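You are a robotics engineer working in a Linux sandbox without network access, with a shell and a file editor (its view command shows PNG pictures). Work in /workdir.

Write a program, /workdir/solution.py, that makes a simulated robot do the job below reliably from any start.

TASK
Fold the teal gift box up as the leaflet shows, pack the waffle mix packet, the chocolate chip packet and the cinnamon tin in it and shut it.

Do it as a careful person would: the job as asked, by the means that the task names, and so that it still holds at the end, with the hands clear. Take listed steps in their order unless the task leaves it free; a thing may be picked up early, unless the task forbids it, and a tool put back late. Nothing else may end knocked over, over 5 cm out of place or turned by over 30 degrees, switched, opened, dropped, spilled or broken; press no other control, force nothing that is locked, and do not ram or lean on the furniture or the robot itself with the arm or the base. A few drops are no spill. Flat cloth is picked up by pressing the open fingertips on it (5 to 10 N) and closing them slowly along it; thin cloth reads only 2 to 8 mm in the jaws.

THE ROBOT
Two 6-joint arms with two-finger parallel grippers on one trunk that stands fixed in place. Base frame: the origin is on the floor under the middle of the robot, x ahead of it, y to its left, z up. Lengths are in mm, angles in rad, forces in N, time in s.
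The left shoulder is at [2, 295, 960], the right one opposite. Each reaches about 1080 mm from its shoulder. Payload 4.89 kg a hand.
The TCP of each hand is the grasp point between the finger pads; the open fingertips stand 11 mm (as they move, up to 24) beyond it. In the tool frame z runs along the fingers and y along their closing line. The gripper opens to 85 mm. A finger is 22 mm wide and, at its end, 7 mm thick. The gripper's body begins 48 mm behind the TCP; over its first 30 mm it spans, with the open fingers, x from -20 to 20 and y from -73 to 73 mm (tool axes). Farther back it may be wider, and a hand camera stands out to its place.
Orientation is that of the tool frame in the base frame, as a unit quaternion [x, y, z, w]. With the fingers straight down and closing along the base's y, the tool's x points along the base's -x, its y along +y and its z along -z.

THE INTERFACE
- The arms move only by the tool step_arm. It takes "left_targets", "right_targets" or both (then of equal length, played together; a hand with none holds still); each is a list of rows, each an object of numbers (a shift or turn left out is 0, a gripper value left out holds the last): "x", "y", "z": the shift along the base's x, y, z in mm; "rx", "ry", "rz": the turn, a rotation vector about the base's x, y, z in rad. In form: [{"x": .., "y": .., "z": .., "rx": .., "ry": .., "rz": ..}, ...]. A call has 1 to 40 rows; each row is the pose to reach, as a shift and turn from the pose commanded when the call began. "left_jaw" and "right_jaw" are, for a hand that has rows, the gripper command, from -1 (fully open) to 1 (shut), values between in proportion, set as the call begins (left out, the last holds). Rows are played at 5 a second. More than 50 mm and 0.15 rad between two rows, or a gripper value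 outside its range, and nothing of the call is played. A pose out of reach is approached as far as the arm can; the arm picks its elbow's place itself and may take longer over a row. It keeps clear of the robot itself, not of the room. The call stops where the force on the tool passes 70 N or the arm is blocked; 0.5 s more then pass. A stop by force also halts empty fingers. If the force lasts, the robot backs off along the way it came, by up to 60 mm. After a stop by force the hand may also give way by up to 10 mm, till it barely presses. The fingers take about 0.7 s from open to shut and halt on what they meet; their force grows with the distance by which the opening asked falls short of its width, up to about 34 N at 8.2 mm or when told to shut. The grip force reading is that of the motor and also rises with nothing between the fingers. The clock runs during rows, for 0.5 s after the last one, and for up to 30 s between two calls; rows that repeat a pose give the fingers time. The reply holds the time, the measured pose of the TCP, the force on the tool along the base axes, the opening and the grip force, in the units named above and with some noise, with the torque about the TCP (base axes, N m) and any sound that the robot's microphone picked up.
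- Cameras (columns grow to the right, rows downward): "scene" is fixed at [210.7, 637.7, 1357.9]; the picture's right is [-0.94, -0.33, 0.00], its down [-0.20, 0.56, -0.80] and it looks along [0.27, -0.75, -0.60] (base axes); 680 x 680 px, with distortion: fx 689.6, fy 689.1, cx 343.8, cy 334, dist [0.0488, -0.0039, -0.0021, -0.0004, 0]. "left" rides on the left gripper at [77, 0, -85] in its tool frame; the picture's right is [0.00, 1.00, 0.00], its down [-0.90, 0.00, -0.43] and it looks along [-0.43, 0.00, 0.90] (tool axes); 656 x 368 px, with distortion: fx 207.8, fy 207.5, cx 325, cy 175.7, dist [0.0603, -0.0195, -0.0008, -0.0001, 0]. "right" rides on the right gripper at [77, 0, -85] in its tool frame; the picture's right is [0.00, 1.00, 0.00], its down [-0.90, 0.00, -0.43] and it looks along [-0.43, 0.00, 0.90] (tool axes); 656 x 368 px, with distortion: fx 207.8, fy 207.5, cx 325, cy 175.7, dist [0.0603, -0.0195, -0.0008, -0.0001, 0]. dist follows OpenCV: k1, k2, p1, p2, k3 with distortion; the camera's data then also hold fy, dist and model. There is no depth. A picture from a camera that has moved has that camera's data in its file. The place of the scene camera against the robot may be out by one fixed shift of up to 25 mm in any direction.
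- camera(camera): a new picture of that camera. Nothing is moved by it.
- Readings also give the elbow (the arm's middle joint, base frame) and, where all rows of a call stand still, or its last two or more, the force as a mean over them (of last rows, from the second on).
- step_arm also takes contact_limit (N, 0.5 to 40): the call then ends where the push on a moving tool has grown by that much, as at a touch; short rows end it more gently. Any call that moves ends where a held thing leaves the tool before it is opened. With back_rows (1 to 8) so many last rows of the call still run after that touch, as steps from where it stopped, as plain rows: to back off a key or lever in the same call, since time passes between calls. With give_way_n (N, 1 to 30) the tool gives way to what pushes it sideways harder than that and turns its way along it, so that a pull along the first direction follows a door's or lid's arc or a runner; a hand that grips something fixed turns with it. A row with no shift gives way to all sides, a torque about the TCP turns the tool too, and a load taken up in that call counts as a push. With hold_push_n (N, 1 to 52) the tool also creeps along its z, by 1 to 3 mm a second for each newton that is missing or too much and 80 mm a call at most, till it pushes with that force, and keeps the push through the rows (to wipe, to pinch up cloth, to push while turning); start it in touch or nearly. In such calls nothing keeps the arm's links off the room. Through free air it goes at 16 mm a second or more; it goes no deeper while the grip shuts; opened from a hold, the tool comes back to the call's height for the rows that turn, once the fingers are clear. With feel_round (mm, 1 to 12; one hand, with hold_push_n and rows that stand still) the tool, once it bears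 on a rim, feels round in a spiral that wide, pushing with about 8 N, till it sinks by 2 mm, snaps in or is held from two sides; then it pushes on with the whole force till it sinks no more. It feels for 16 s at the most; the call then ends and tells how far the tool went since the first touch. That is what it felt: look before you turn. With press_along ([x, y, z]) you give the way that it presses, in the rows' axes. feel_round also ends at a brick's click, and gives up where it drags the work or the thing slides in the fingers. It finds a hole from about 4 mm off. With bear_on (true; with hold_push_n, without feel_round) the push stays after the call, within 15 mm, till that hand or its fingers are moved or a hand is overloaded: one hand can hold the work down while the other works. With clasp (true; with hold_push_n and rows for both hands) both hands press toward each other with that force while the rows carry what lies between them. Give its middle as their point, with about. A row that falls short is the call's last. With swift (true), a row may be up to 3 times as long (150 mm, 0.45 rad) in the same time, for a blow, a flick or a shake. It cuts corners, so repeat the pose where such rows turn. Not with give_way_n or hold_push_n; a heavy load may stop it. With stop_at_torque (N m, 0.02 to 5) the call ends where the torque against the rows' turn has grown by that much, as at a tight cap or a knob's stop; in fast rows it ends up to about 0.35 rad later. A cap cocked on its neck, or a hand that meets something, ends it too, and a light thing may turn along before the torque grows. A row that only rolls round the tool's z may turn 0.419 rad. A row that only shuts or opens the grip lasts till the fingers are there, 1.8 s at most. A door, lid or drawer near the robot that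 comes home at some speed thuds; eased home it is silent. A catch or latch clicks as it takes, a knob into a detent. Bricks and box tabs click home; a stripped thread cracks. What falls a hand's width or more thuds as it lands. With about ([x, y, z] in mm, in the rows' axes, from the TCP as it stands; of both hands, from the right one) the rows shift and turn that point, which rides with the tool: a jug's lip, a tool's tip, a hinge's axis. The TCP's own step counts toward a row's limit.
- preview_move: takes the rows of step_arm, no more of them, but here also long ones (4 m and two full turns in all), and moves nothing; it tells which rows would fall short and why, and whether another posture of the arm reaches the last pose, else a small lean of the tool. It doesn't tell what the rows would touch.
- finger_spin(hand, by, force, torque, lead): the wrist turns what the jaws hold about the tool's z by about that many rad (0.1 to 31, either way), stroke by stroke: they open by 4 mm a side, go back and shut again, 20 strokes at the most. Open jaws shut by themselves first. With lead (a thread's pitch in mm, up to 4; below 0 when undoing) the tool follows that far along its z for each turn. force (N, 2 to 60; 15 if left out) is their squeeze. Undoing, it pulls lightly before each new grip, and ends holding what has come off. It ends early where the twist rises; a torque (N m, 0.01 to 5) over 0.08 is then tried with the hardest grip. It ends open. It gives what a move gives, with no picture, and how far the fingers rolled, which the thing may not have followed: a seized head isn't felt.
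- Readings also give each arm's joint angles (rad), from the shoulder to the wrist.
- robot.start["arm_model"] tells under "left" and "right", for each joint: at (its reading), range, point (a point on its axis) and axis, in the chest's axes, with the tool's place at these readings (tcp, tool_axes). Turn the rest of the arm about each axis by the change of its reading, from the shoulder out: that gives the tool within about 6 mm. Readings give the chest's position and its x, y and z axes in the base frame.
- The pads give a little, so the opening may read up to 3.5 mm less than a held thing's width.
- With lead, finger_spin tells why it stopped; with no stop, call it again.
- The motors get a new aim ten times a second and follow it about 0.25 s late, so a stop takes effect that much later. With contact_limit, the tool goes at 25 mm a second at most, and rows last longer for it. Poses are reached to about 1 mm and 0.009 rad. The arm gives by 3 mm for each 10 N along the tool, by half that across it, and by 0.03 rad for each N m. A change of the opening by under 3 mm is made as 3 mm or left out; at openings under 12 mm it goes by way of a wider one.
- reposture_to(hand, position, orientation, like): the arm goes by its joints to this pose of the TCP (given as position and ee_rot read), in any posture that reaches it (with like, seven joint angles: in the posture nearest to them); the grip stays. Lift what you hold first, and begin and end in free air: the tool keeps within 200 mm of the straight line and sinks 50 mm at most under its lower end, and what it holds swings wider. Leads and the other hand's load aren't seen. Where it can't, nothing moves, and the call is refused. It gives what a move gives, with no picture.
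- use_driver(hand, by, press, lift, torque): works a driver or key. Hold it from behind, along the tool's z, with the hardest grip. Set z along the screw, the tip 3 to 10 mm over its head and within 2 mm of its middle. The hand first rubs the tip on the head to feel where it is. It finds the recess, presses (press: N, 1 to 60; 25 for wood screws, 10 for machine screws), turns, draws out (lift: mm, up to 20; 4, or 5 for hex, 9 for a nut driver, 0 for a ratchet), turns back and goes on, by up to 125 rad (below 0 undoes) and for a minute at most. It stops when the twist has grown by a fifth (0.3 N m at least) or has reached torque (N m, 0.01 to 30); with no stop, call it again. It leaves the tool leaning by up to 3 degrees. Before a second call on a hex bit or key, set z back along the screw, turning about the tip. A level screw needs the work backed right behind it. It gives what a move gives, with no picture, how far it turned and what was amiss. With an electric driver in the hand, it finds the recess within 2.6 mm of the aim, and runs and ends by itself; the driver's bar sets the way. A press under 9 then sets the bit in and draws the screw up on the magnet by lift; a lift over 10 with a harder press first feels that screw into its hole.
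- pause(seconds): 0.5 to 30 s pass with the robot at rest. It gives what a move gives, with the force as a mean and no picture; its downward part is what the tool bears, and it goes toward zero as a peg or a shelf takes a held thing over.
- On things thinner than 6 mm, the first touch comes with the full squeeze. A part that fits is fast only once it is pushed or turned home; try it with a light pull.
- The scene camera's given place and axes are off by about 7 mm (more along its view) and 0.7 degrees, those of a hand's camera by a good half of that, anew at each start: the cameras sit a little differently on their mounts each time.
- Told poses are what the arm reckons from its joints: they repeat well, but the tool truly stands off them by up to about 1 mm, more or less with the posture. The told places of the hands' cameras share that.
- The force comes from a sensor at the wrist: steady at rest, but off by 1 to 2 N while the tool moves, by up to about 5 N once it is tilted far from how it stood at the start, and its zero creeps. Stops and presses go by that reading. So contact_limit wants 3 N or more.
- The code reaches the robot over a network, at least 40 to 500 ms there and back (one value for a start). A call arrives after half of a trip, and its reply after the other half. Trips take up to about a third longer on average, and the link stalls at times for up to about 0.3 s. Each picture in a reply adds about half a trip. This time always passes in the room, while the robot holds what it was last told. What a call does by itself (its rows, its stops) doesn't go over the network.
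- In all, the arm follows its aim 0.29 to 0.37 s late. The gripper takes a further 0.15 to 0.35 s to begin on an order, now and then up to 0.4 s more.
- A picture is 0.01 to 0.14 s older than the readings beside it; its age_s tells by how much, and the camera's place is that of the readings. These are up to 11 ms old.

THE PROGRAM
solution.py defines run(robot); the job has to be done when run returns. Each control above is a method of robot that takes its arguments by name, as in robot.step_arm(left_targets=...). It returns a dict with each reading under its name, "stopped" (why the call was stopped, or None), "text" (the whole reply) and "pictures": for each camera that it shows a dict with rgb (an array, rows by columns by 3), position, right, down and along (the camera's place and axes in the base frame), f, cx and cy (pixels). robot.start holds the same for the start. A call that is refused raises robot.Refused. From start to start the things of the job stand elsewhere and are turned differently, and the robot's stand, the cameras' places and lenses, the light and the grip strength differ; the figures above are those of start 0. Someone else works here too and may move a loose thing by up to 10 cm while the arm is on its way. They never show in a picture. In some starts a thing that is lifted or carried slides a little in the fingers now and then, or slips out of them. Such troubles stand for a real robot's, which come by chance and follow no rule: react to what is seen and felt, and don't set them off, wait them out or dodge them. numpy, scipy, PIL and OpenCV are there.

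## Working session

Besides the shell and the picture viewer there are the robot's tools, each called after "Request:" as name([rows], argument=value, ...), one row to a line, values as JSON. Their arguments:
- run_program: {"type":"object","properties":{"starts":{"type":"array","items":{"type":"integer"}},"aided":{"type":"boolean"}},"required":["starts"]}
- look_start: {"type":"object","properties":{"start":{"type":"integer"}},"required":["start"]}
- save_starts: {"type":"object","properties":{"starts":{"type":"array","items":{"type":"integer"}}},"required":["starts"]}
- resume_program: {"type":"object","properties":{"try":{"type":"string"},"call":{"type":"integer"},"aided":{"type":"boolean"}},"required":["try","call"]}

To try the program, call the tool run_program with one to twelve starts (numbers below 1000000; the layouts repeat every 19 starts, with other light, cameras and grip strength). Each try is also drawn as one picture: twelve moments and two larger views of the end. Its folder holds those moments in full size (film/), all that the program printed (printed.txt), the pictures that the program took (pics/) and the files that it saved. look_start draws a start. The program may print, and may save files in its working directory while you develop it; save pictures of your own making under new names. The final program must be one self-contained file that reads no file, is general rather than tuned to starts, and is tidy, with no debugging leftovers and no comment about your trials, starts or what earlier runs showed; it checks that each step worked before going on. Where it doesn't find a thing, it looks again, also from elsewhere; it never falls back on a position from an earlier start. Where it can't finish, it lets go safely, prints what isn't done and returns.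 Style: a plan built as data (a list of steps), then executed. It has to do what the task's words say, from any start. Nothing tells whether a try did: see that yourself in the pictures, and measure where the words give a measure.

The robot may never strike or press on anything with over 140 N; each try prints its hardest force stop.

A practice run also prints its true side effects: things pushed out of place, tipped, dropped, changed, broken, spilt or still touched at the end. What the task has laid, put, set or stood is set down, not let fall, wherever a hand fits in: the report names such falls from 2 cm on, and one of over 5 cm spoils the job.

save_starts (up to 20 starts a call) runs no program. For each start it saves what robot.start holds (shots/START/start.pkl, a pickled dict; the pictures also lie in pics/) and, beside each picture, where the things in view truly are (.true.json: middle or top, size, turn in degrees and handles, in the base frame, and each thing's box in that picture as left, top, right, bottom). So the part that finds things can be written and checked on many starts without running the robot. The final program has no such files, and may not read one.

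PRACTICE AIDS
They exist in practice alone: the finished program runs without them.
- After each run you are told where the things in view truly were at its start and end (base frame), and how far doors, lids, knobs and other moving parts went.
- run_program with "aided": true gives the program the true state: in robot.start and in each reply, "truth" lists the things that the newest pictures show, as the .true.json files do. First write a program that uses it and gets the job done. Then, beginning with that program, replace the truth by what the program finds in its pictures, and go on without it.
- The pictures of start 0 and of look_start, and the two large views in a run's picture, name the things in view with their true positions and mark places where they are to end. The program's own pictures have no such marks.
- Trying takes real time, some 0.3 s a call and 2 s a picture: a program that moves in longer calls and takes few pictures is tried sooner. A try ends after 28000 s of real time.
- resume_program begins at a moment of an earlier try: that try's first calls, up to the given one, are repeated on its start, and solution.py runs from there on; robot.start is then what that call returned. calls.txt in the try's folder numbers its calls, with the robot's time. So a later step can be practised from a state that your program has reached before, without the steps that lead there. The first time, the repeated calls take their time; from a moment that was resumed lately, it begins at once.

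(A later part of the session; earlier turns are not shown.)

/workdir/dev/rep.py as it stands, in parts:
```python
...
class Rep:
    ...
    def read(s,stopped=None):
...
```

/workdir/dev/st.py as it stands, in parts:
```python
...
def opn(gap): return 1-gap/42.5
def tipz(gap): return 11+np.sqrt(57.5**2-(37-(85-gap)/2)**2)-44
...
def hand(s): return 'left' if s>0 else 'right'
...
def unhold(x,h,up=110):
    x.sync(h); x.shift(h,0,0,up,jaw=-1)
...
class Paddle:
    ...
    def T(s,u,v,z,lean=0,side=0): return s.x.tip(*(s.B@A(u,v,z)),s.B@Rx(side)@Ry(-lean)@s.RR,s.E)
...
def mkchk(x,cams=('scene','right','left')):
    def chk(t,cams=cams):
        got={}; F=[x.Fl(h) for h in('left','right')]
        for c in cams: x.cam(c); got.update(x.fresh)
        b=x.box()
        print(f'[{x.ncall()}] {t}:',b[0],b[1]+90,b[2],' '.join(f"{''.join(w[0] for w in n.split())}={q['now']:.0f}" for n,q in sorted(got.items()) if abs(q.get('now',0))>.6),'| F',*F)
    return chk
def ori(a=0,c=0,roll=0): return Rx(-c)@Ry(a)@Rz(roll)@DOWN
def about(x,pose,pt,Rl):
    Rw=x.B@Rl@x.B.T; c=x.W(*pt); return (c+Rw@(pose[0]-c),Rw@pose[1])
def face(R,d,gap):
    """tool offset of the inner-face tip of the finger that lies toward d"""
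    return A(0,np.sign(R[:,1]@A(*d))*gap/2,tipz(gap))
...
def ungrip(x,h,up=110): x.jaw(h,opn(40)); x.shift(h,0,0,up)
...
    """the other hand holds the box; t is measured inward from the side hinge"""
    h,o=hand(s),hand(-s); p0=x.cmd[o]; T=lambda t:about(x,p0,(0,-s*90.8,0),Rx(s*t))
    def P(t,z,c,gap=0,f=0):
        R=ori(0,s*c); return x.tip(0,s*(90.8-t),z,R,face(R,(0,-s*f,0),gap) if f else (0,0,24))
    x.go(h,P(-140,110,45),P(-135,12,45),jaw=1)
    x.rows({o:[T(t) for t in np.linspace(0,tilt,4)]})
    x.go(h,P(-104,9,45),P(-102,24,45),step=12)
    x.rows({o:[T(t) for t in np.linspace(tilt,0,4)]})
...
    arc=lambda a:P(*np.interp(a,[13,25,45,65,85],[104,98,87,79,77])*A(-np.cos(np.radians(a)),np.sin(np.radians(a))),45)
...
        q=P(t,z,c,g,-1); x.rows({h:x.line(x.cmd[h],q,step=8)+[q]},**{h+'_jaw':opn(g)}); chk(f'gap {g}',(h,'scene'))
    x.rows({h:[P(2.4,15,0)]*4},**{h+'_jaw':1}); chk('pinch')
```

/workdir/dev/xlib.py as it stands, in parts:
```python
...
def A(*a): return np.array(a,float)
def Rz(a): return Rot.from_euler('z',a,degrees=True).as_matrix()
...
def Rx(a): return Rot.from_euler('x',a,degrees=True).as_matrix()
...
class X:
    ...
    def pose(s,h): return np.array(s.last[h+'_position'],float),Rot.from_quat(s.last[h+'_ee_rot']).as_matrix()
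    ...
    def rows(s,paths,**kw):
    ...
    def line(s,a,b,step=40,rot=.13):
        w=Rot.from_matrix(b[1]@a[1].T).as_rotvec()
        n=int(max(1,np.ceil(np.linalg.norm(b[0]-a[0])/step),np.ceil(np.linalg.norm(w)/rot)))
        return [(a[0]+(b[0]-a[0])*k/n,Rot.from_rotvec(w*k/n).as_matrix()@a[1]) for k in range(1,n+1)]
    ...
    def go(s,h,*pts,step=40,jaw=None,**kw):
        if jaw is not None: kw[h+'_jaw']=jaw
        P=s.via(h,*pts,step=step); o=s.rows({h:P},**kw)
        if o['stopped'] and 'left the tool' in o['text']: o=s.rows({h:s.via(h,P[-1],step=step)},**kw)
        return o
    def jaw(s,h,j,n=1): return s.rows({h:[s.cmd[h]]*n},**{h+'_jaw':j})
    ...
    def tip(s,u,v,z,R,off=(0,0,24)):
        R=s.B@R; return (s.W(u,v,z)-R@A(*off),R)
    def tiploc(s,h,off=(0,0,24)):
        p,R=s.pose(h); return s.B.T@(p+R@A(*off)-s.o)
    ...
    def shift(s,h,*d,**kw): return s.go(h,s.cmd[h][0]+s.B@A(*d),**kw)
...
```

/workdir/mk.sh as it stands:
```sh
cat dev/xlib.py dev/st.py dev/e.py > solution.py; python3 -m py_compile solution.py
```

```bash
cd /workdir
python3 - <<'E'
s=open('dev/st.py').read()
i=s.index("def side(")
s=s[:i]+'''def press_ears(x,s,chk):
    h=hand(s); R=ori(0,0,-90*s); T=lambda z,g:x.tip(0,s*89,z,R,(0,0,tipz(g)))
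    x.go(h,x.tip(-25,s*89,110,R),T(70,76),jaw=opn(76))
    x.go(h,T(55,76),contact_limit=3,step=1.5); print('  z',x.tiploc(h,(0,0,tipz(76))))
    for g,z in((62,58),(48,55.5),(36,52.5),(26,50)):
        x.rows({h:[T(z,g)]*3},**{h+'_jaw':opn(g)}); chk(f'ears {g}',(h,'scene'))
    x.rows({h:[x.cmd[h]]*4},hold_push_n=15,bear_on=True,press_along=[0,0,-1]); print('  z',x.tiploc(h,(0,0,tipz(26)))); chk('pressed')
def side(x,s,chk,tilt=11,first=True):
    """the other hand holds the box; t is measured inward from the side hinge"""
    h,o=hand(s),hand(-s); p0=x.cmd[o]; T=lambda t:about(x,p0,(0,-s*90.8,0),Rx(s*t))
    def P(t,z,c,gap=0,f=0):
        R=ori(0,s*c); return x.tip(0,s*(90.8-t),z,R,face(R,(0,-s*f,0),gap) if f else (0,0,24))
    x.go(h,P(-140,110,45),P(-135,12,45),jaw=1)
    x.rows({o:[T(t) for t in np.linspace(0,tilt,4)]})
    x.go(h,P(-104,9,45),P(-102,24,45),step=12)
    x.rows({o:[T(t) for t in np.linspace(tilt,0,4)]})
    if first: ungrip(x,o,70); press_ears(x,-s,chk)
    arc=lambda a:P(*np.interp(a,[13,25,45,65,85],[104,98,87,79,77])*A(-np.cos(np.radians(a)),np.sin(np.radians(a))),45)
    x.rows({h:[arc(a) for a in np.linspace(13,83,14)]}); chk('up',(h,'scene'))
    for t,z,c,g in((-5,64,45,22),(-3,48,45,48),(-2,36,32,50),(-2,25,18,42),(-2,17,8,26),(-1.5,15,0,12)):
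        q=P(t,z,c,g,-1); x.rows({h:x.line(x.cmd[h],q,step=8)+[q]},**{h+'_jaw':opn(g)}); chk(f'gap {g}',(h,'scene'))
    x.rows({h:[P(2.4,15,0)]*4},**{h+'_jaw':1}); chk('pinch')
'''
open('dev/st.py','w').write(s)
E
cat > dev/e.py <<'E'
def run(robot):
    x=X(robot); x.o=A(408.5,39,740); x.B=Rz(5); chk=mkchk(x); h='left'
    side(x,1,chk)
    x.jaw('left',opn(40)); chk('free')
    x.shift('left',0,0,90); unhold(x,'right',50); chk('all free')
E
sh mk.sh
```

```text
(no output)
```

Request:
resume_program(try="024_start8", call=123, aided=true)

```text
start 8: the program ran to its end; ended at 238 s after 58 calls; force stops 0; side effects: none; picture: runs/026_start8/film.png
truly, at the start (base frame, mm): teal gift box middle [405.0, 39.0, 741.0], turned -86.0 degrees; waffle mix packet middle [589.0, 263.0, 749.0], turned -18.0 degrees; teal gift box inside top [409.0, 39.0, 742.0], turned -86.0 degrees; chocolate chip packet middle [505.0, -200.0, 748.0], turned -164.0 degrees; cinnamon tin middle [644.0, -166.0, 748.0], turned -155.0 degrees; teal gift box right inner wall middle [419.0, -143.0, 741.0], turned to 0.0 degrees (shut 90.0, open 0.0); tomato slice middle [580.0, 390.0, 752.0], turned -87.0 degrees; teal gift box left lid wing middle [567.0, 156.0, 741.0], turned to 0.0 degrees (shut 90.0, open 0.0); teal gift box right wall top middle [417.0, -112.0, 741.0], turned to 0.0 degrees (shut 90.0, open 0.0); teal gift box right back ear middle [497.0, -67.0, 741.0], turned to 0.0 degrees (shut 90.0, open 0.0); gift box leaflet middle [827.0, 50.0, 873.0], turned -91.0 degrees; teal gift box right outer wall middle [414.0, -81.0, 741.0], turned to -0.0 degrees (shut 90.0, open 0.0); teal gift box right lid wing middle [583.0, -52.0, 741.0], turned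 to 0.0 degrees (shut 90.0, open 0.0); sausage patty middle [498.0, 391.0, 753.0], turned -87.0 degrees; teal gift box tuck flap middle [654.0, 58.0, 741.0], turned to -0.0 degrees (shut 90.0, open 0.0); teal gift box left back ear middle [479.0, 158.0, 741.0], turned to 0.0 degrees (shut 90.0, open 0.0)
truly, at the end (base frame, mm): teal gift box middle [408.0, 19.0, 741.0], turned -87.0 degrees; waffle mix packet middle [589.0, 263.0, 749.0], turned -18.0 degrees; teal gift box inside top [412.0, 19.0, 742.0], turned -87.0 degrees; chocolate chip packet middle [505.0, -202.0, 748.0], turned -161.0 degrees; cinnamon tin middle [644.0, -166.0, 748.0], turned -155.0 degrees; teal gift box right back ear middle [456.0, -72.0, 775.0], turned to 77.2 degrees (shut 90.0, open 0.0); teal gift box right front ear middle [375.0, -75.0, 773.0], turned to 81.4 degrees (shut 90.0, open 0.0); teal gift box right outer wall middle [413.0, -101.0, 741.0], turned to 0.4 degrees (shut 90.0, open 0.0); teal gift box right lid wing middle [512.0, -80.0, 847.0], turned to 0.0 degrees (shut 90.0, open 0.0); teal gift box left front ear middle [366.0, 108.0, 773.0], turned to 83.6 degrees (shut 90.0, open 0.0); teal gift box left lid wing middle [502.0, 128.0, 847.0], turned to 1.2 degrees (shut 90.0, open 0.0); teal gift box left back ear middle [447.0, 111.0, 776.0], turned to 86.3 degrees (shut 90.0, open 0.0); teal gift box back wall middle [474.0, 22.0, 768.0], turned to 67.9 degrees (shut 90.0, open 0.0); teal gift box front wall middle [346.0, 16.0, 769.0], turned to 78.7 degrees (shut 90.0, open 0.0); teal gift box lid middle [507.0, 24.0, 845.0], turned to -0.8 degrees (shut 90.0, open 0.0); teal gift box right wall top middle [415.0, -132.0, 741.0], turned to 0.9 degrees (shut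 90.0, open 0.0)
truly, parts that move: teal gift box right inner wall turns from 90 (shut) to 0 (open) degrees: 0 at the start, 0 to 0.7 on the way, 0.7 at the end; teal gift box left lid wing turns from 90 (shut) to 0 (open) degrees: 0 at the start, 0 to 1.3 on the way, 1.2 at the end; teal gift box right wall top turns from 90 (shut) to 0 (open) degrees: 0 at the start, 0 to 0.9 on the way, 0.9 at the end; teal gift box right back ear turns from 90 (shut) to 0 (open) degrees: 0 at the start, 0 to 84.7 on the way, 77.2 at the end; teal gift box right outer wall turns from 90 (shut) to 0 (open) degrees: -0 at the start, -0 to 10.6 on the way, 0.4 at the end; teal gift box right lid wing turns from 90 (shut) to 0 (open) degrees: 0 at the start, 0 to 0 on the way, 0 at the end; teal gift box tuck flap turns from 90 (shut) to 0 (open) degrees: -0 at the start, -0 to -0 on the way, -0 at the end; teal gift box left back ear turns from 90 (shut) to 0 (open) degrees: 0 at the start, 0 to 98.7 on the way, 86.3 at the end
  z [ -0.4 -88.6  54.4]
[11] ears 62: [  2.3 -25.3   1. ] 4.0 0 bw=68 fw=79 liw=1 low=1 lwt=1 l=-1 rbe=84 rfe=88 rwt=1 | F [-0.2  1.8  0.2] [-0.2 -0.1 -0.3]
[14] ears 48: [  2.3 -25.3   1. ] 4.0 0 bw=68 fw=79 liw=1 low=1 lwt=1 l=-1 rbe=84 rfe=88 rwt=1 | F [-0.2  1.7  0.4] [-0.  -0.1 -0.5]
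[17] ears 36: [  2.3 -25.3   1. ] 4.0 0 bw=68 fw=79 liw=1 low=1 lwt=1 l=-1 rbe=84 rfe=88 rwt=1 | F [-0.4  1.5  0.2] [ 0.2  0.3 -0.2]
[20] ears 26: [  2.3 -25.3   1. ] 4.0 0 bw=68 fw=79 liw=1 low=1 lwt=1 l=-1 rbe=84 rfe=88 rwt=1 | F [-0.3  1.7  0.3] [ 0.2 -0.1 -0.3]
  z [  0.1 -88.5  29. ]
[24] pressed: [  2.3 -25.3   1. ] 4.0 0 bw=68 fw=79 liw=1 low=1 lwt=1 rbe=84 rfe=88 riw=1 rwt=1 | F [-0.1  1.8  0.4] [-0.1 -0.2  0.1]
[27] up: [  2.3 -25.3   1. ] 4.0 0 bw=68 fw=79 lbe=86 lfe=88 liw=1 low=1 lwt=1 rbe=84 rfe=88 rwt=1 | F [-0.5  2.4  0.5] [0.1 0.2 0.2]
[30] gap 22: [  2.3 -25.3   1. ] 4.0 0 bw=68 fw=79 lbe=86 lfe=88 liw=1 low=1 lwt=1 rbe=84 rfe=88 rwt=1 | F [-0.4  2.6  0.5] [0.1 0.2 0.7]
[33] gap 48: [  2.3 -25.3   1. ] 4.0 0 bw=68 fw=79 lbe=86 lfe=88 liw=1 low=1 lwt=1 rbe=84 rfe=88 rwt=1 | F [-0.4  2.5  0.4] [0.  0.1 0.6]
[36] gap 50: [  2.3 -25.3   1. ] 4.0 0 bw=68 fw=79 lbe=86 lfe=88 liw=1 low=1 lwt=1 rbe=84 rfe=88 rwt=1 | F [-0.8  1.4  0.8] [-0.1  0.4  0.3]
[39] gap 42: [  2.3 -25.3   1. ] 4.0 0 bw=68 fw=79 lbe=86 lfe=88 liw=1 low=1 lwt=1 rbe=84 rfe=88 rwt=1 | F [-0.6  0.9  0.5] [-0.1  0.3  0.2]
[42] gap 26: [  2.3 -25.3   1. ] 4.0 0 bw=68 fw=79 lbe=86 lfe=80 liw=1 low=1 lwt=1 rbe=84 rfe=88 rwt=1 | F [-0.6  0.1  0.9] [-0.1  0.1  0.3]
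[45] gap 12: [  2.4 -24.3   1. ] 4.0 0 bw=68 fw=78 lbe=86 lfe=68 liw=1 low=1 lwt=1 rbe=84 rfe=88 riw=1 rwt=1 | F [-0.7 -0.   0.9] [-0.2  0.5  0.3]
[49] pinch: [-5.1 -6.6  1. ] 3.0 0 bw=68 fw=79 lfe=83 liw=1 low=1 lwt=1 rbe=78 rfe=82 riw=1 rwt=1 | F [ 0.2 -0.3  1.5] [0.1 0.2 0.4]
[53] free: [ -4.2 -19.7   1. ] 4.0 0 bw=68 fw=79 lbe=99 lfe=84 liw=1 low=1 lwt=1 rbe=77 rfe=81 riw=1 rwt=1 | F [-0.4  0.   0.1] [-0.2  0.3  0.3]
[58] all free: [ -2.2 -19.9   1. ] 3.0 0 bw=68 fw=79 lbe=86 lfe=84 llw=1 low=1 l=-1 rbe=77 rfe=81 rwt=1 | F [-0.5  0.  -0.4] [ 0.5 -0.2 -0.1]
```

```bash
cd /workdir
python3 - <<'E'
s=open('dev/st.py').read()
i=s.index("    if first: ungrip"); j=s.index("    for t,z,c,g in((-5")
s=s[:i]+'''    arc=lambda a:P(*np.interp(a,[13,25,45,65,85],[104,98,87,79,77])*A(-np.cos(np.radians(a)),np.sin(np.radians(a))),45)
    x.rows({h:[arc(a) for a in np.linspace(13,83,14)]})
    if first:
        x.rows({h:[arc(a) for a in np.linspace(83,25,7)]+[P(-100,25,45)]}); chk('creased',(h,'scene'))
        ungrip(x,o,70); press_ears(x,-s,chk)
        x.rows({h:[arc(a) for a in np.linspace(20,83,12)]})
    chk('up',(h,'scene'))
'''+s[j:]
open('dev/st.py','w').write(s)
E
sh mk.sh
```

```text
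(no output)
```

Request:
resume_program(try="024_start8", call=123, aided=true)

```text
start 8: the program ran to its end; ended at 249 s after 62 calls; force stops 0; side effects: none; picture: runs/027_start8/film.png
truly, at the start (base frame, mm): teal gift box middle [405.0, 39.0, 741.0], turned -86.0 degrees; waffle mix packet middle [589.0, 263.0, 749.0], turned -18.0 degrees; teal gift box inside top [409.0, 39.0, 742.0], turned -86.0 degrees; chocolate chip packet middle [505.0, -200.0, 748.0], turned -164.0 degrees; cinnamon tin middle [644.0, -166.0, 748.0], turned -155.0 degrees; teal gift box right inner wall middle [419.0, -143.0, 741.0], turned to 0.0 degrees (shut 90.0, open 0.0); tomato slice middle [580.0, 390.0, 752.0], turned -87.0 degrees; teal gift box left lid wing middle [567.0, 156.0, 741.0], turned to 0.0 degrees (shut 90.0, open 0.0); teal gift box right wall top middle [417.0, -112.0, 741.0], turned to 0.0 degrees (shut 90.0, open 0.0); teal gift box right back ear middle [497.0, -67.0, 741.0], turned to 0.0 degrees (shut 90.0, open 0.0); gift box leaflet middle [827.0, 50.0, 873.0], turned -91.0 degrees; teal gift box right outer wall middle [414.0, -81.0, 741.0], turned to -0.0 degrees (shut 90.0, open 0.0); teal gift box right lid wing middle [583.0, -52.0, 741.0], turned to 0.0 degrees (shut 90.0, open 0.0); sausage patty middle [498.0, 391.0, 753.0], turned -87.0 degrees; teal gift box tuck flap middle [654.0, 58.0, 741.0], turned to -0.0 degrees (shut 90.0, open 0.0); teal gift box left back ear middle [479.0, 158.0, 741.0], turned to 0.0 degrees (shut 90.0, open 0.0)
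truly, at the end (base frame, mm): teal gift box middle [409.0, 38.0, 741.0], turned -85.0 degrees; waffle mix packet middle [589.0, 263.0, 749.0], turned -18.0 degrees; teal gift box inside top [413.0, 39.0, 742.0], turned -85.0 degrees; chocolate chip packet middle [505.0, -200.0, 748.0], turned -164.0 degrees; cinnamon tin middle [644.0, -166.0, 748.0], turned -155.0 degrees; teal gift box left inner wall middle [400.0, 140.0, 804.0], turned to 60.8 degrees (shut 90.0, open 0.0); teal gift box right front ear middle [379.0, -54.0, 773.0], turned to 87.6 degrees (shut 90.0, open 0.0); teal gift box right back ear middle [456.0, -49.0, 774.0], turned to 84.5 degrees (shut 90.0, open 0.0); teal gift box left wall top middle [398.0, 165.0, 789.0], turned to 40.3 degrees (shut 90.0, open 0.0); teal gift box right lid wing middle [507.0, -58.0, 851.0], turned to -0.4 degrees (shut 90.0, open 0.0); teal gift box left lid wing middle [489.0, 150.0, 851.0], turned to 0.4 degrees (shut 90.0, open 0.0); teal gift box left front ear middle [364.0, 124.0, 773.0], turned to 88.5 degrees (shut 90.0, open 0.0); teal gift box left back ear middle [440.0, 132.0, 774.0], turned to 86.3 degrees (shut 90.0, open 0.0); teal gift box left outer wall middle [399.0, 147.0, 764.0], turned to 51.3 degrees (shut 90.0, open 0.0); teal gift box right outer wall middle [419.0, -81.0, 741.0], turned to 0.7 degrees (shut 90.0, open 0.0); teal gift box right wall top middle [422.0, -112.0, 742.0], turned to 0.5 degrees (shut 90.0, open 0.0)
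truly, parts that move: teal gift box right inner wall turns from 90 (shut) to 0 (open) degrees: 0 at the start, 0 to 0.1 on the way, 0.1 at the end; teal gift box left lid wing turns from 90 (shut) to 0 (open) degrees: 0 at the start, 0 to 1.3 on the way, 0.4 at the end; teal gift box right wall top turns from 90 (shut) to 0 (open) degrees: 0 at the start, 0 to 0.5 on the way, 0.5 at the end; teal gift box right back ear turns from 90 (shut) to 0 (open) degrees: 0 at the start, 0 to 85.3 on the way, 84.5 at the end; teal gift box right outer wall turns from 90 (shut) to 0 (open) degrees: -0 at the start, -0 to 10.6 on the way, 0.7 at the end; teal gift box right lid wing turns from 90 (shut) to 0 (open) degrees: 0 at the start, -0.4 to 0 on the way, -0.4 at the end; teal gift box tuck flap turns from 90 (shut) to 0 (open) degrees: -0 at the start, -0 to -0 on the way, -0 at the end; teal gift box left back ear turns from 90 (shut) to 0 (open) degrees: 0 at the start, 0 to 90 on the way, 86.3 at the end
[8] creased: [ 0.4 -1.   1. ] 5.0 0 bw=69 fw=90 lbe=86 lfe=88 liw=1 low=39 lwt=1 rbe=84 rfe=88 row=1 | F [-0.5  2.3  0.8] [ 0.1 -0.4  0. ]
  z [ -0.3 -88.9  60.3]
[15] ears 62: [ 0.4 -1.   1. ] 5.0 0 bw=74 fw=83 liw=1 low=39 lwt=1 rbe=85 rfe=88 row=1 | F [-0.2  2.6  0.7] [-0.6 -0.2  2.8]
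[18] ears 48: [ 0.5 -0.   1. ] 5.0 0 bw=82 fw=90 liw=1 low=39 lwt=1 rbe=85 rfe=88 row=1 | F [0.  2.6 0.8] [-0.2  0.1  1.9]
[21] ears 36: [ 0.5 -0.   1. ] 5.0 0 bw=84 fw=85 liw=1 low=39 lwt=1 l=-1 rbe=85 rfe=88 row=1 | F [-0.2  2.7  0.9] [ 0.2 -0.1  1.8]
[24] ears 26: [ 0.5 -0.   1. ] 5.0 0 bw=84 fw=85 liw=1 low=39 lwt=1 rbe=85 rfe=88 row=1 | F [0.  2.6 0.9] [-0.2  0.   2. ]
  z [  0.5 -89.   44.4]
[28] pressed: [ 0.5 -0.   1. ] 5.0 0 bw=92 fw=92 liw=1 low=38 lwt=1 rbe=85 rfe=88 | F [0.  2.7 0.9] [-0.7 -0.5  7.8]
[31] up: [ 0.5 -0.   1. ] 5.0 0 lbe=89 lfe=89 liw=3 llw=1 low=85 lwt=3 rbe=85 rfe=88 row=1 | F [0.1 3.1 0.7] [-0.2 -0.6 13.9]
[34] gap 22: [ 0.5 -0.   2. ] 5.0 1 lbe=90 lfe=90 liw=12 low=90 lwt=19 rbe=85 rfe=88 row=1 | F [-0.3  4.4  1.2] [-0.5 -1.6 14.2]
[37] gap 48: [ 0.5 -0.   1. ] 5.0 0 lbe=90 lfe=90 liw=12 low=90 lwt=42 rbe=85 rfe=88 row=1 | F [-0.1  3.1  1.4] [-0.6  0.8 15.9]
[40] gap 50: [ 0.5 -0.   1. ] 5.0 0 lbe=90 lfe=90 liw=17 low=90 lwt=69 rbe=85 rfe=88 row=1 | F [-0.1  1.6  2.5] [-0.2  1.4 15.4]
[43] gap 42: [ 0.5 -0.   1. ] 5.0 0 lbe=90 lfe=90 liw=53 low=90 lwt=71 rbe=85 rfe=88 row=1 | F [-0.1  0.7  0.8] [ 0.2  0.8 14.3]
[46] gap 26: [ 0.4 -1.   1. ] 5.0 0 lbe=90 lfe=90 liw=83 low=90 lwt=71 rbe=85 rfe=88 row=1 | F [-0.9 -0.6  1.3] [ 0.4  0.6 14. ]
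[49] gap 12: [ 0.4 -1.   1. ] 5.0 0 lbe=90 lfe=90 liw=102 low=90 lwt=72 rbe=85 rfe=88 row=1 | F [-0.2 -1.2  1. ] [ 0.5  0.7 14.4]
[53] pinch: [ 0.4 -1.   1. ] 5.0 0 fw=91 lbe=90 lfe=90 liw=109 low=90 lwt=71 rbe=85 rfe=88 row=1 | F [ 0.4 -0.4 -0.1] [-0.2  0.1 14.4]
[57] free: [ 0.4 -1.   1. ] 5.0 0 fw=92 lfe=90 liw=100 low=90 lwt=65 rbe=85 rfe=88 row=1 | F [-0.2 -0.2 -0.2] [-0.3  0.3 14.3]
  resync right 59 [-1.  -0.1 -1.3]
[62] all free: [ 0.4 -1.   1. ] 5.0 0 lbe=86 lfe=88 liw=61 low=51 lwt=40 rbe=84 rfe=88 row=1 | F [-0.2 -0.3 -0.3] [ 0.2 -0.1 -0.6]
```

```bash
cd /workdir
cat > dev/e.py <<'E'
def run(robot):
    x=X(robot); x.o=A(409,38,740); x.B=Rz(5); chk=mkchk(x); h='left'
    print(x.last['left_finger_gap'],x.last['left_gripper_force'])
    for k in range(6):
        o=x.shift(h,0,0,-1.5); chk(f'down {k} gap {x.last["left_finger_gap"]}',(h,'scene'))
    x.jaw('left',opn(25)); chk('free')
    x.shift('left',0,0,80); chk('up')
    R=ori(0,10); x.go(h,x.tip(0,88,75,R),jaw=1); x.go(h,x.tip(0,88,50,R),contact_limit=3,step=1.5); print(x.tiploc(h))
    for n in(10,25,40):
        x.rows({h:[x.cmd[h]]*4},hold_push_n=n,bear_on=True); print(x.tiploc(h)); chk(f'press {n}',(h,'scene'))
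    x.shift('left',0,0,50); unhold(x,'right',50); chk('all free')
E
sh mk.sh
```

```text
(no output)
```

Request:
resume_program(try="027_start8", call=176, aided=true)

```text
start 8: the program ran to its end; ended at 273 s after 42 calls; force stops 0; side effects: none; picture: runs/028_start8/film.png
truly, at the start (base frame, mm): teal gift box middle [405.0, 39.0, 741.0], turned -86.0 degrees; waffle mix packet middle [589.0, 263.0, 749.0], turned -18.0 degrees; teal gift box inside top [409.0, 39.0, 742.0], turned -86.0 degrees; chocolate chip packet middle [505.0, -200.0, 748.0], turned -164.0 degrees; cinnamon tin middle [644.0, -166.0, 748.0], turned -155.0 degrees; teal gift box right inner wall middle [419.0, -143.0, 741.0], turned to 0.0 degrees (shut 90.0, open 0.0); tomato slice middle [580.0, 390.0, 752.0], turned -87.0 degrees; teal gift box left lid wing middle [567.0, 156.0, 741.0], turned to 0.0 degrees (shut 90.0, open 0.0); teal gift box right wall top middle [417.0, -112.0, 741.0], turned to 0.0 degrees (shut 90.0, open 0.0); teal gift box right back ear middle [497.0, -67.0, 741.0], turned to 0.0 degrees (shut 90.0, open 0.0); gift box leaflet middle [827.0, 50.0, 873.0], turned -91.0 degrees; teal gift box right outer wall middle [414.0, -81.0, 741.0], turned to -0.0 degrees (shut 90.0, open 0.0); teal gift box right lid wing middle [583.0, -52.0, 741.0], turned to 0.0 degrees (shut 90.0, open 0.0); sausage patty middle [498.0, 391.0, 753.0], turned -87.0 degrees; teal gift box tuck flap middle [654.0, 58.0, 741.0], turned to -0.0 degrees (shut 90.0, open 0.0); teal gift box left back ear middle [479.0, 158.0, 741.0], turned to 0.0 degrees (shut 90.0, open 0.0)
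truly, at the end (base frame, mm): teal gift box middle [409.0, 38.0, 741.0], turned -85.0 degrees; waffle mix packet middle [589.0, 263.0, 749.0], turned -18.0 degrees; teal gift box inside top [413.0, 39.0, 742.0], turned -85.0 degrees; chocolate chip packet middle [505.0, -200.0, 748.0], turned -164.0 degrees; cinnamon tin middle [644.0, -166.0, 748.0], turned -155.0 degrees; teal gift box left inner wall middle [400.0, 138.0, 801.0], turned to 65.1 degrees (shut 90.0, open 0.0); teal gift box left wall top middle [398.0, 165.0, 789.0], turned to 43.1 degrees (shut 90.0, open 0.0); teal gift box right front ear middle [380.0, -54.0, 773.0], turned to 87.2 degrees (shut 90.0, open 0.0); teal gift box right back ear middle [456.0, -49.0, 774.0], turned to 84.2 degrees (shut 90.0, open 0.0); teal gift box left lid wing middle [489.0, 150.0, 850.0], turned to 0.4 degrees (shut 90.0, open 0.0); teal gift box right lid wing middle [508.0, -58.0, 850.0], turned to -0.4 degrees (shut 90.0, open 0.0); teal gift box left back ear middle [441.0, 131.0, 774.0], turned to 86.2 degrees (shut 90.0, open 0.0); teal gift box left front ear middle [364.0, 124.0, 773.0], turned to 88.5 degrees (shut 90.0, open 0.0); teal gift box left outer wall middle [400.0, 147.0, 764.0], turned to 51.4 degrees (shut 90.0, open 0.0); teal gift box right outer wall middle [419.0, -81.0, 741.0], turned to 0.7 degrees (shut 90.0, open 0.0); teal gift box right wall top middle [422.0, -112.0, 742.0], turned to 0.5 degrees (shut 90.0, open 0.0)
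truly, parts that move: teal gift box right inner wall turns from 90 (shut) to 0 (open) degrees: 0 at the start, 0 to 0.1 on the way, 0.1 at the end; teal gift box left lid wing turns from 90 (shut) to 0 (open) degrees: 0 at the start, 0 to 1.3 on the way, 0.4 at the end; teal gift box right wall top turns from 90 (shut) to 0 (open) degrees: 0 at the start, 0 to 0.5 on the way, 0.5 at the end; teal gift box right back ear turns from 90 (shut) to 0 (open) degrees: 0 at the start, 0 to 85.5 on the way, 84.2 at the end; teal gift box right outer wall turns from 90 (shut) to 0 (open) degrees: -0 at the start, -0 to 10.6 on the way, 0.7 at the end; teal gift box right lid wing turns from 90 (shut) to 0 (open) degrees: 0 at the start, -0.4 to 0 on the way, -0.4 at the end; teal gift box tuck flap turns from 90 (shut) to 0 (open) degrees: -0 at the start, -0 to -0 on the way, -0 at the end; teal gift box left back ear turns from 90 (shut) to 0 (open) degrees: 0 at the start, 0 to 90 on the way, 86.2 at the end
6.4 25.3
[3] down 0 gap 6.4: [0. 0. 1.] 5.0 0 lbe=90 lfe=90 liw=109 low=90 lwt=71 rbe=85 rfe=88 row=1 | F [-0.8  0.9  6.5] [ 0.4  0.1 14.3]
[6] down 1 gap 6.4: [0. 0. 1.] 5.0 0 lbe=90 lfe=90 liw=109 low=90 lwt=71 rbe=85 rfe=88 row=1 | F [-1.9  0.9  9. ] [ 0.1  0.4 14.4]
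[9] down 2 gap 6.4: [0. 0. 1.] 5.0 0 lbe=90 lfe=90 liw=109 low=90 lwt=71 rbe=85 rfe=88 row=1 | F [-2.9  1.6 14.5] [ 0.2  0.4 14.2]
[12] down 3 gap 6.4: [0. 0. 1.] 5.0 0 lbe=90 lfe=90 liw=109 low=90 lwt=71 rbe=85 rfe=88 row=1 | F [-2.7  1.3 15.4] [-0.1  0.3 14.3]
[15] down 4 gap 6.4: [0. 0. 1.] 5.0 0 lbe=90 lfe=90 liw=109 low=90 lwt=71 rbe=85 rfe=88 row=1 | F [-4.1  2.3 22.5] [ 0.1  0.4 14.1]
[18] down 5 gap 6.4: [0. 0. 1.] 5.0 0 lbe=90 lfe=90 liw=108 low=90 lwt=72 rbe=85 rfe=88 row=1 | F [-4.7  3.  25.7] [ 0.5  0.4 13.9]
  resync left 19 [-0.2  0.   8.7]
[22] free: [0. 0. 1.] 5.0 0 fw=91 lbe=90 lfe=90 liw=102 low=90 lwt=66 rbe=85 rfe=88 row=1 | F [-0.3 -0.2 -0.2] [-0.1  0.3 14.4]
  resync left 23 [ 0.4  0.6 -8.8]
[26] up: [0. 0. 1.] 5.0 0 bw=92 lfe=90 liw=100 low=90 lwt=64 l=-10 rbe=85 rfe=88 row=1 | F [-0.2  0.4 -0.7] [ 0.5  0.1 13.5]
[ 0.1 87.6 62. ]
[ 0.3 86.9 61.1]
[31] press 10: [0. 0. 1.] 5.0 0 bw=92 fw=92 liw=84 low=89 lwt=70 rbe=85 rfe=88 row=1 | F [-1.4  1.2  8.1] [ 0.3  0.5 13.9]
[ 0.2 86.4 60.5]
[34] press 25: [0. 0. 1.] 5.0 0 bw=92 fw=91 liw=77 low=90 lwt=75 rbe=85 rfe=88 row=1 | F [-4.9  5.9 22.7] [ 0.3  0.4 13.6]
[ 0.3 86.4 60.3]
[37] press 40: [0. 0. 1.] 5.0 0 bw=92 fw=92 liw=75 low=90 lwt=76 rbe=86 rfe=89 row=1 | F [-8.1 10.7 37. ] [ 0.2 -0.6 14.2]
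  resync left 38 [-1.8  0.6 -2. ]
  resync right 39 [-1.3 -1.  -1.5]
[42] all free: [0. 0. 1.] 5.0 0 lbe=86 lfe=88 liw=65 low=51 lwt=43 l=-3 rbe=84 rfe=87 row=1 | F [-0.7  0.3 -0.5] [ 0.2  0.5 -0.2]
```

```bash
cd /workdir; ls runs/028_start8/pics/*.png | tail -18 | tr '\n' ' '; python3 - <<'E'
import cv2,glob,numpy as np
L=sorted(glob.glob('runs/028_start8/pics/*left.png'))
a=[cv2.imread(f) for f in (L[-5],L[-1])]
g=lambda im:np.clip((im/255.)**.6*300,0,255).astype(np.uint8)
cv2.imwrite('tmp/v.png',np.vstack([cv2.resize(g(im[60:368,170:490]),None,fx=2.2,fy=2.2,interpolation=cv2.INTER_CUBIC) for im in a[:1]]))
E
```

```text
runs/028_start8/pics/228_scene.png runs/028_start8/pics/230_left.png runs/028_start8/pics/231_scene.png runs/028_start8/pics/233_scene.png runs/028_start8/pics/234_right.png runs/028_start8/pics/235_left.png runs/028_start8/pics/237_scene.png runs/028_start8/pics/238_right.png runs/028_start8/pics/239_left.png runs/028_start8/pics/243_left.png runs/028_start8/pics/244_scene.png runs/028_start8/pics/246_left.png runs/028_start8/pics/247_scene.png runs/028_start8/pics/249_left.png runs/028_start8/pics/250_scene.png runs/028_start8/pics/253_scene.png runs/028_start8/pics/254_right.png runs/028_start8/pics/255_left.png 
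```

View /workdir/tmp/v.png

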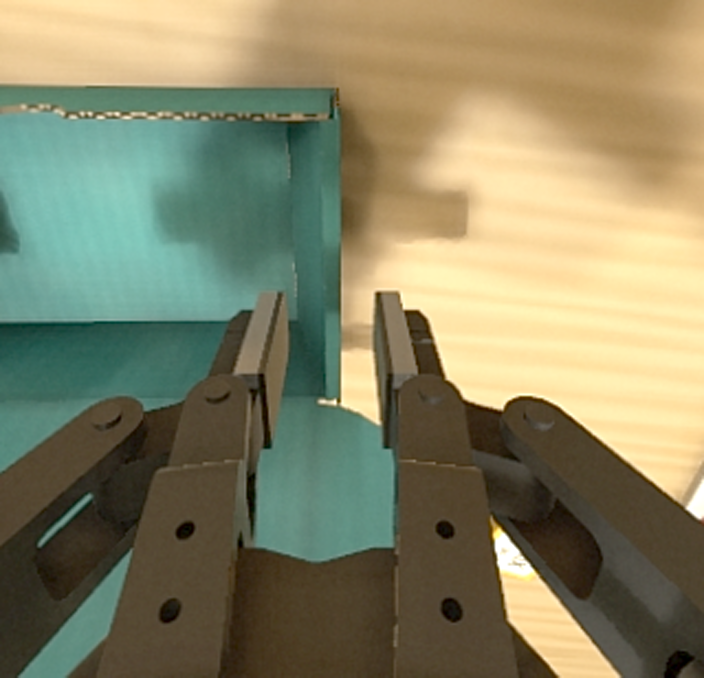

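```bash
cd /workdir; cat > dev/e.py <<'E'
def run(robot):
    x=X(robot); x.o=A(409,38,740); x.B=Rz(5); chk=mkchk(x); h='left'
    x.cmd['right']=x.pose('right')
    for k in range(3):
        x.shift('right',0,0,1.5); print(x.tiploc('right',(0,0,tipz(26)))); chk('ease',(h,'scene'))
    x.jaw(h,opn(14)); chk('open',(h,'scene')); x.jaw(h,1); chk('pinch',(h,'scene'))
    x.shift(h,0,0,-4); chk('down',(h,'scene'))
    x.shift('right',0,0,30); chk('right off',(h,'scene'))
    x.shift(h,0,0,3);x.jaw(h,opn(14)); chk('open',(h,'scene')); x.jaw(h,1); chk('pinch',(h,'scene'))
    x.shift(h,0,0,-5); chk('down',(h,'scene')); x.shift(h,0,0,5)
    x.jaw('left',opn(25)); x.shift('left',0,0,80); chk('free')
E
sh mk.sh
```

```text
(no output)
```

Request:
resume_program(try="027_start8", call=176, aided=true)

```text
start 8: the program ran to its end; ended at 267 s after 37 calls; force stops 0; side effects: none; picture: runs/029_start8/film.png
truly, at the start (base frame, mm): teal gift box middle [405.0, 39.0, 741.0], turned -86.0 degrees; waffle mix packet middle [589.0, 263.0, 749.0], turned -18.0 degrees; teal gift box inside top [409.0, 39.0, 742.0], turned -86.0 degrees; chocolate chip packet middle [505.0, -200.0, 748.0], turned -164.0 degrees; cinnamon tin middle [644.0, -166.0, 748.0], turned -155.0 degrees; teal gift box right inner wall middle [419.0, -143.0, 741.0], turned to 0.0 degrees (shut 90.0, open 0.0); tomato slice middle [580.0, 390.0, 752.0], turned -87.0 degrees; teal gift box left lid wing middle [567.0, 156.0, 741.0], turned to 0.0 degrees (shut 90.0, open 0.0); teal gift box right wall top middle [417.0, -112.0, 741.0], turned to 0.0 degrees (shut 90.0, open 0.0); teal gift box right back ear middle [497.0, -67.0, 741.0], turned to 0.0 degrees (shut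 90.0, open 0.0); gift box leaflet middle [827.0, 50.0, 873.0], turned -91.0 degrees; teal gift box right outer wall middle [414.0, -81.0, 741.0], turned to -0.0 degrees (shut 90.0, open 0.0); teal gift box right lid wing middle [583.0, -52.0, 741.0], turned to 0.0 degrees (shut 90.0, open 0.0); sausage patty middle [498.0, 391.0, 753.0], turned -87.0 degrees; teal gift box tuck flap middle [654.0, 58.0, 741.0], turned to -0.0 degrees (shut 90.0, open 0.0); teal gift box left back ear middle [479.0, 158.0, 741.0], turned to 0.0 degrees (shut 90.0, open 0.0)
truly, at the end (base frame, mm): teal gift box middle [404.0, 31.0, 741.0], turned -81.0 degrees; waffle mix packet middle [589.0, 263.0, 749.0], turned -18.0 degrees; teal gift box inside top [408.0, 32.0, 742.0], turned -81.0 degrees; chocolate chip packet middle [505.0, -200.0, 748.0], turned -164.0 degrees; cinnamon tin middle [644.0, -166.0, 748.0], turned -155.0 degrees; teal gift box left inner wall middle [389.0, 131.0, 802.0], turned to 68.4 degrees (shut 90.0, open 0.0); teal gift box right front ear middle [381.0, -64.0, 773.0], turned to 84.5 degrees (shut 90.0, open 0.0); teal gift box right back ear middle [458.0, -52.0, 775.0], turned to 84.1 degrees (shut 90.0, open 0.0); teal gift box left wall top middle [385.0, 157.0, 789.0], turned to 38.4 degrees (shut 90.0, open 0.0); teal gift box left lid wing middle [482.0, 148.0, 849.0], turned to 0.4 degrees (shut 90.0, open 0.0); teal gift box left back ear middle [431.0, 127.0, 775.0], turned to 84.8 degrees (shut 90.0, open 0.0); teal gift box left outer wall middle [388.0, 139.0, 764.0], turned to 51.4 degrees (shut 90.0, open 0.0); teal gift box left front ear middle [354.0, 114.0, 773.0], turned to 87.4 degrees (shut 90.0, open 0.0); teal gift box right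 lid wing middle [513.0, -58.0, 849.0], turned to -0.5 degrees (shut 90.0, open 0.0); teal gift box right outer wall middle [422.0, -87.0, 741.0], turned to 0.2 degrees (shut 90.0, open 0.0); teal gift box right wall top middle [426.0, -118.0, 741.0], turned to 0.9 degrees (shut 90.0, open 0.0)
truly, parts that move: teal gift box right inner wall turns from 90 (shut) to 0 (open) degrees: 0 at the start, 0 to 0 on the way, 0 at the end; teal gift box left lid wing turns from 90 (shut) to 0 (open) degrees: 0 at the start, 0 to 0.4 on the way, 0.4 at the end; teal gift box right wall top turns from 90 (shut) to 0 (open) degrees: 0 at the start, 0 to 1 on the way, 0.9 at the end; teal gift box right back ear turns from 90 (shut) to 0 (open) degrees: 0 at the start, 0 to 85.1 on the way, 84.1 at the end; teal gift box right outer wall turns from 90 (shut) to 0 (open) degrees: -0 at the start, -0 to 1.7 on the way, 0.2 at the end; teal gift box right lid wing turns from 90 (shut) to 0 (open) degrees: 0 at the start, -0.5 to 0 on the way, -0.5 at the end; teal gift box tuck flap turns from 90 (shut) to 0 (open) degrees: -0 at the start, -0 to -0 on the way, -0 at the end; teal gift box left back ear turns from 90 (shut) to 0 (open) degrees: 0 at the start, 0 to 84.8 on the way, 84.8 at the end
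[  1.  -87.3  42.4]
[3] ease: [0.1 1.  1. ] 5.0 0 fw=91 lfe=90 liw=110 low=90 lwt=71 rbe=85 rfe=88 row=1 | F [ 0.   0.  -0.2] [-0.4 -0.8 12.8]
[  0.8 -87.6  42.5]
[6] ease: [0.1 1.  1. ] 5.0 0 fw=91 lfe=90 liw=110 low=90 lwt=70 rbe=85 rfe=88 row=1 | F [0.4 0.6 1. ] [ 0.3 -0.3  7.8]
[  0.4 -87.5  42.6]
[9] ease: [0.1 1.  1. ] 5.0 0 fw=91 lfe=90 liw=110 low=90 lwt=70 rbe=85 rfe=88 row=1 | F [ 0.1  0.6 -0.1] [0.  0.4 5.6]
[12] open: [0.1 1.  1. ] 5.0 0 fw=91 lfe=90 liw=107 low=90 lwt=67 rbe=85 rfe=88 row=1 | F [-0.7 -0.8  0.2] [0.  0.1 5.7]
[15] pinch: [0.1 1.  1. ] 5.0 0 fw=91 lfe=90 liw=112 low=90 lwt=68 rbe=85 rfe=88 row=1 | F [-0.5  0.5 -0.2] [-0.2 -0.3  5.7]
[18] down: [0.1 1.  1. ] 5.0 0 fw=91 lfe=90 liw=112 low=90 lwt=68 rbe=85 rfe=88 row=1 | F [-2.   1.6  8.9] [-0.2  0.1  5.4]
  resync right 19 [-1.1 -0.7 -6.3]
[21] right off: [0.1 1.  1. ] 5.0 0 bw=91 fw=91 lfe=90 liw=112 low=90 lwt=68 rbe=84 rfe=87 row=1 | F [-2.1  2.1  9.8] [ 0.4 -0.1 -0.1]
[25] open: [0.3 3.  1. ] 5.0 0 bw=82 fw=83 lfe=89 liw=109 low=90 lwt=63 rbe=84 rfe=87 row=1 | F [ 0.1 -0.   0.2] [-0.1  0.1  0.1]
[28] pinch: [0. 0. 1.] 5.0 0 bw=83 fw=83 lfe=90 liw=115 low=90 lwt=65 rbe=84 rfe=87 row=1 | F [ 0.2 -0.2  0. ] [-0.  -0.3  0. ]
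[31] down: [0. 0. 1.] 5.0 0 bw=83 fw=83 lfe=90 liw=115 low=90 lwt=65 rbe=84 rfe=87 row=1 | F [-2.2  1.4 11.2] [ 0.2 -0.   0.2]
[37] free: [-5.6 -6.5  1. ] 9.0 0 lbe=85 lfe=87 liw=68 low=51 lwt=38 rbe=84 rfe=84 rwt=1 | F [-0.9  0.1 -0.5] [ 0.1 -0.2 -0.1]
```

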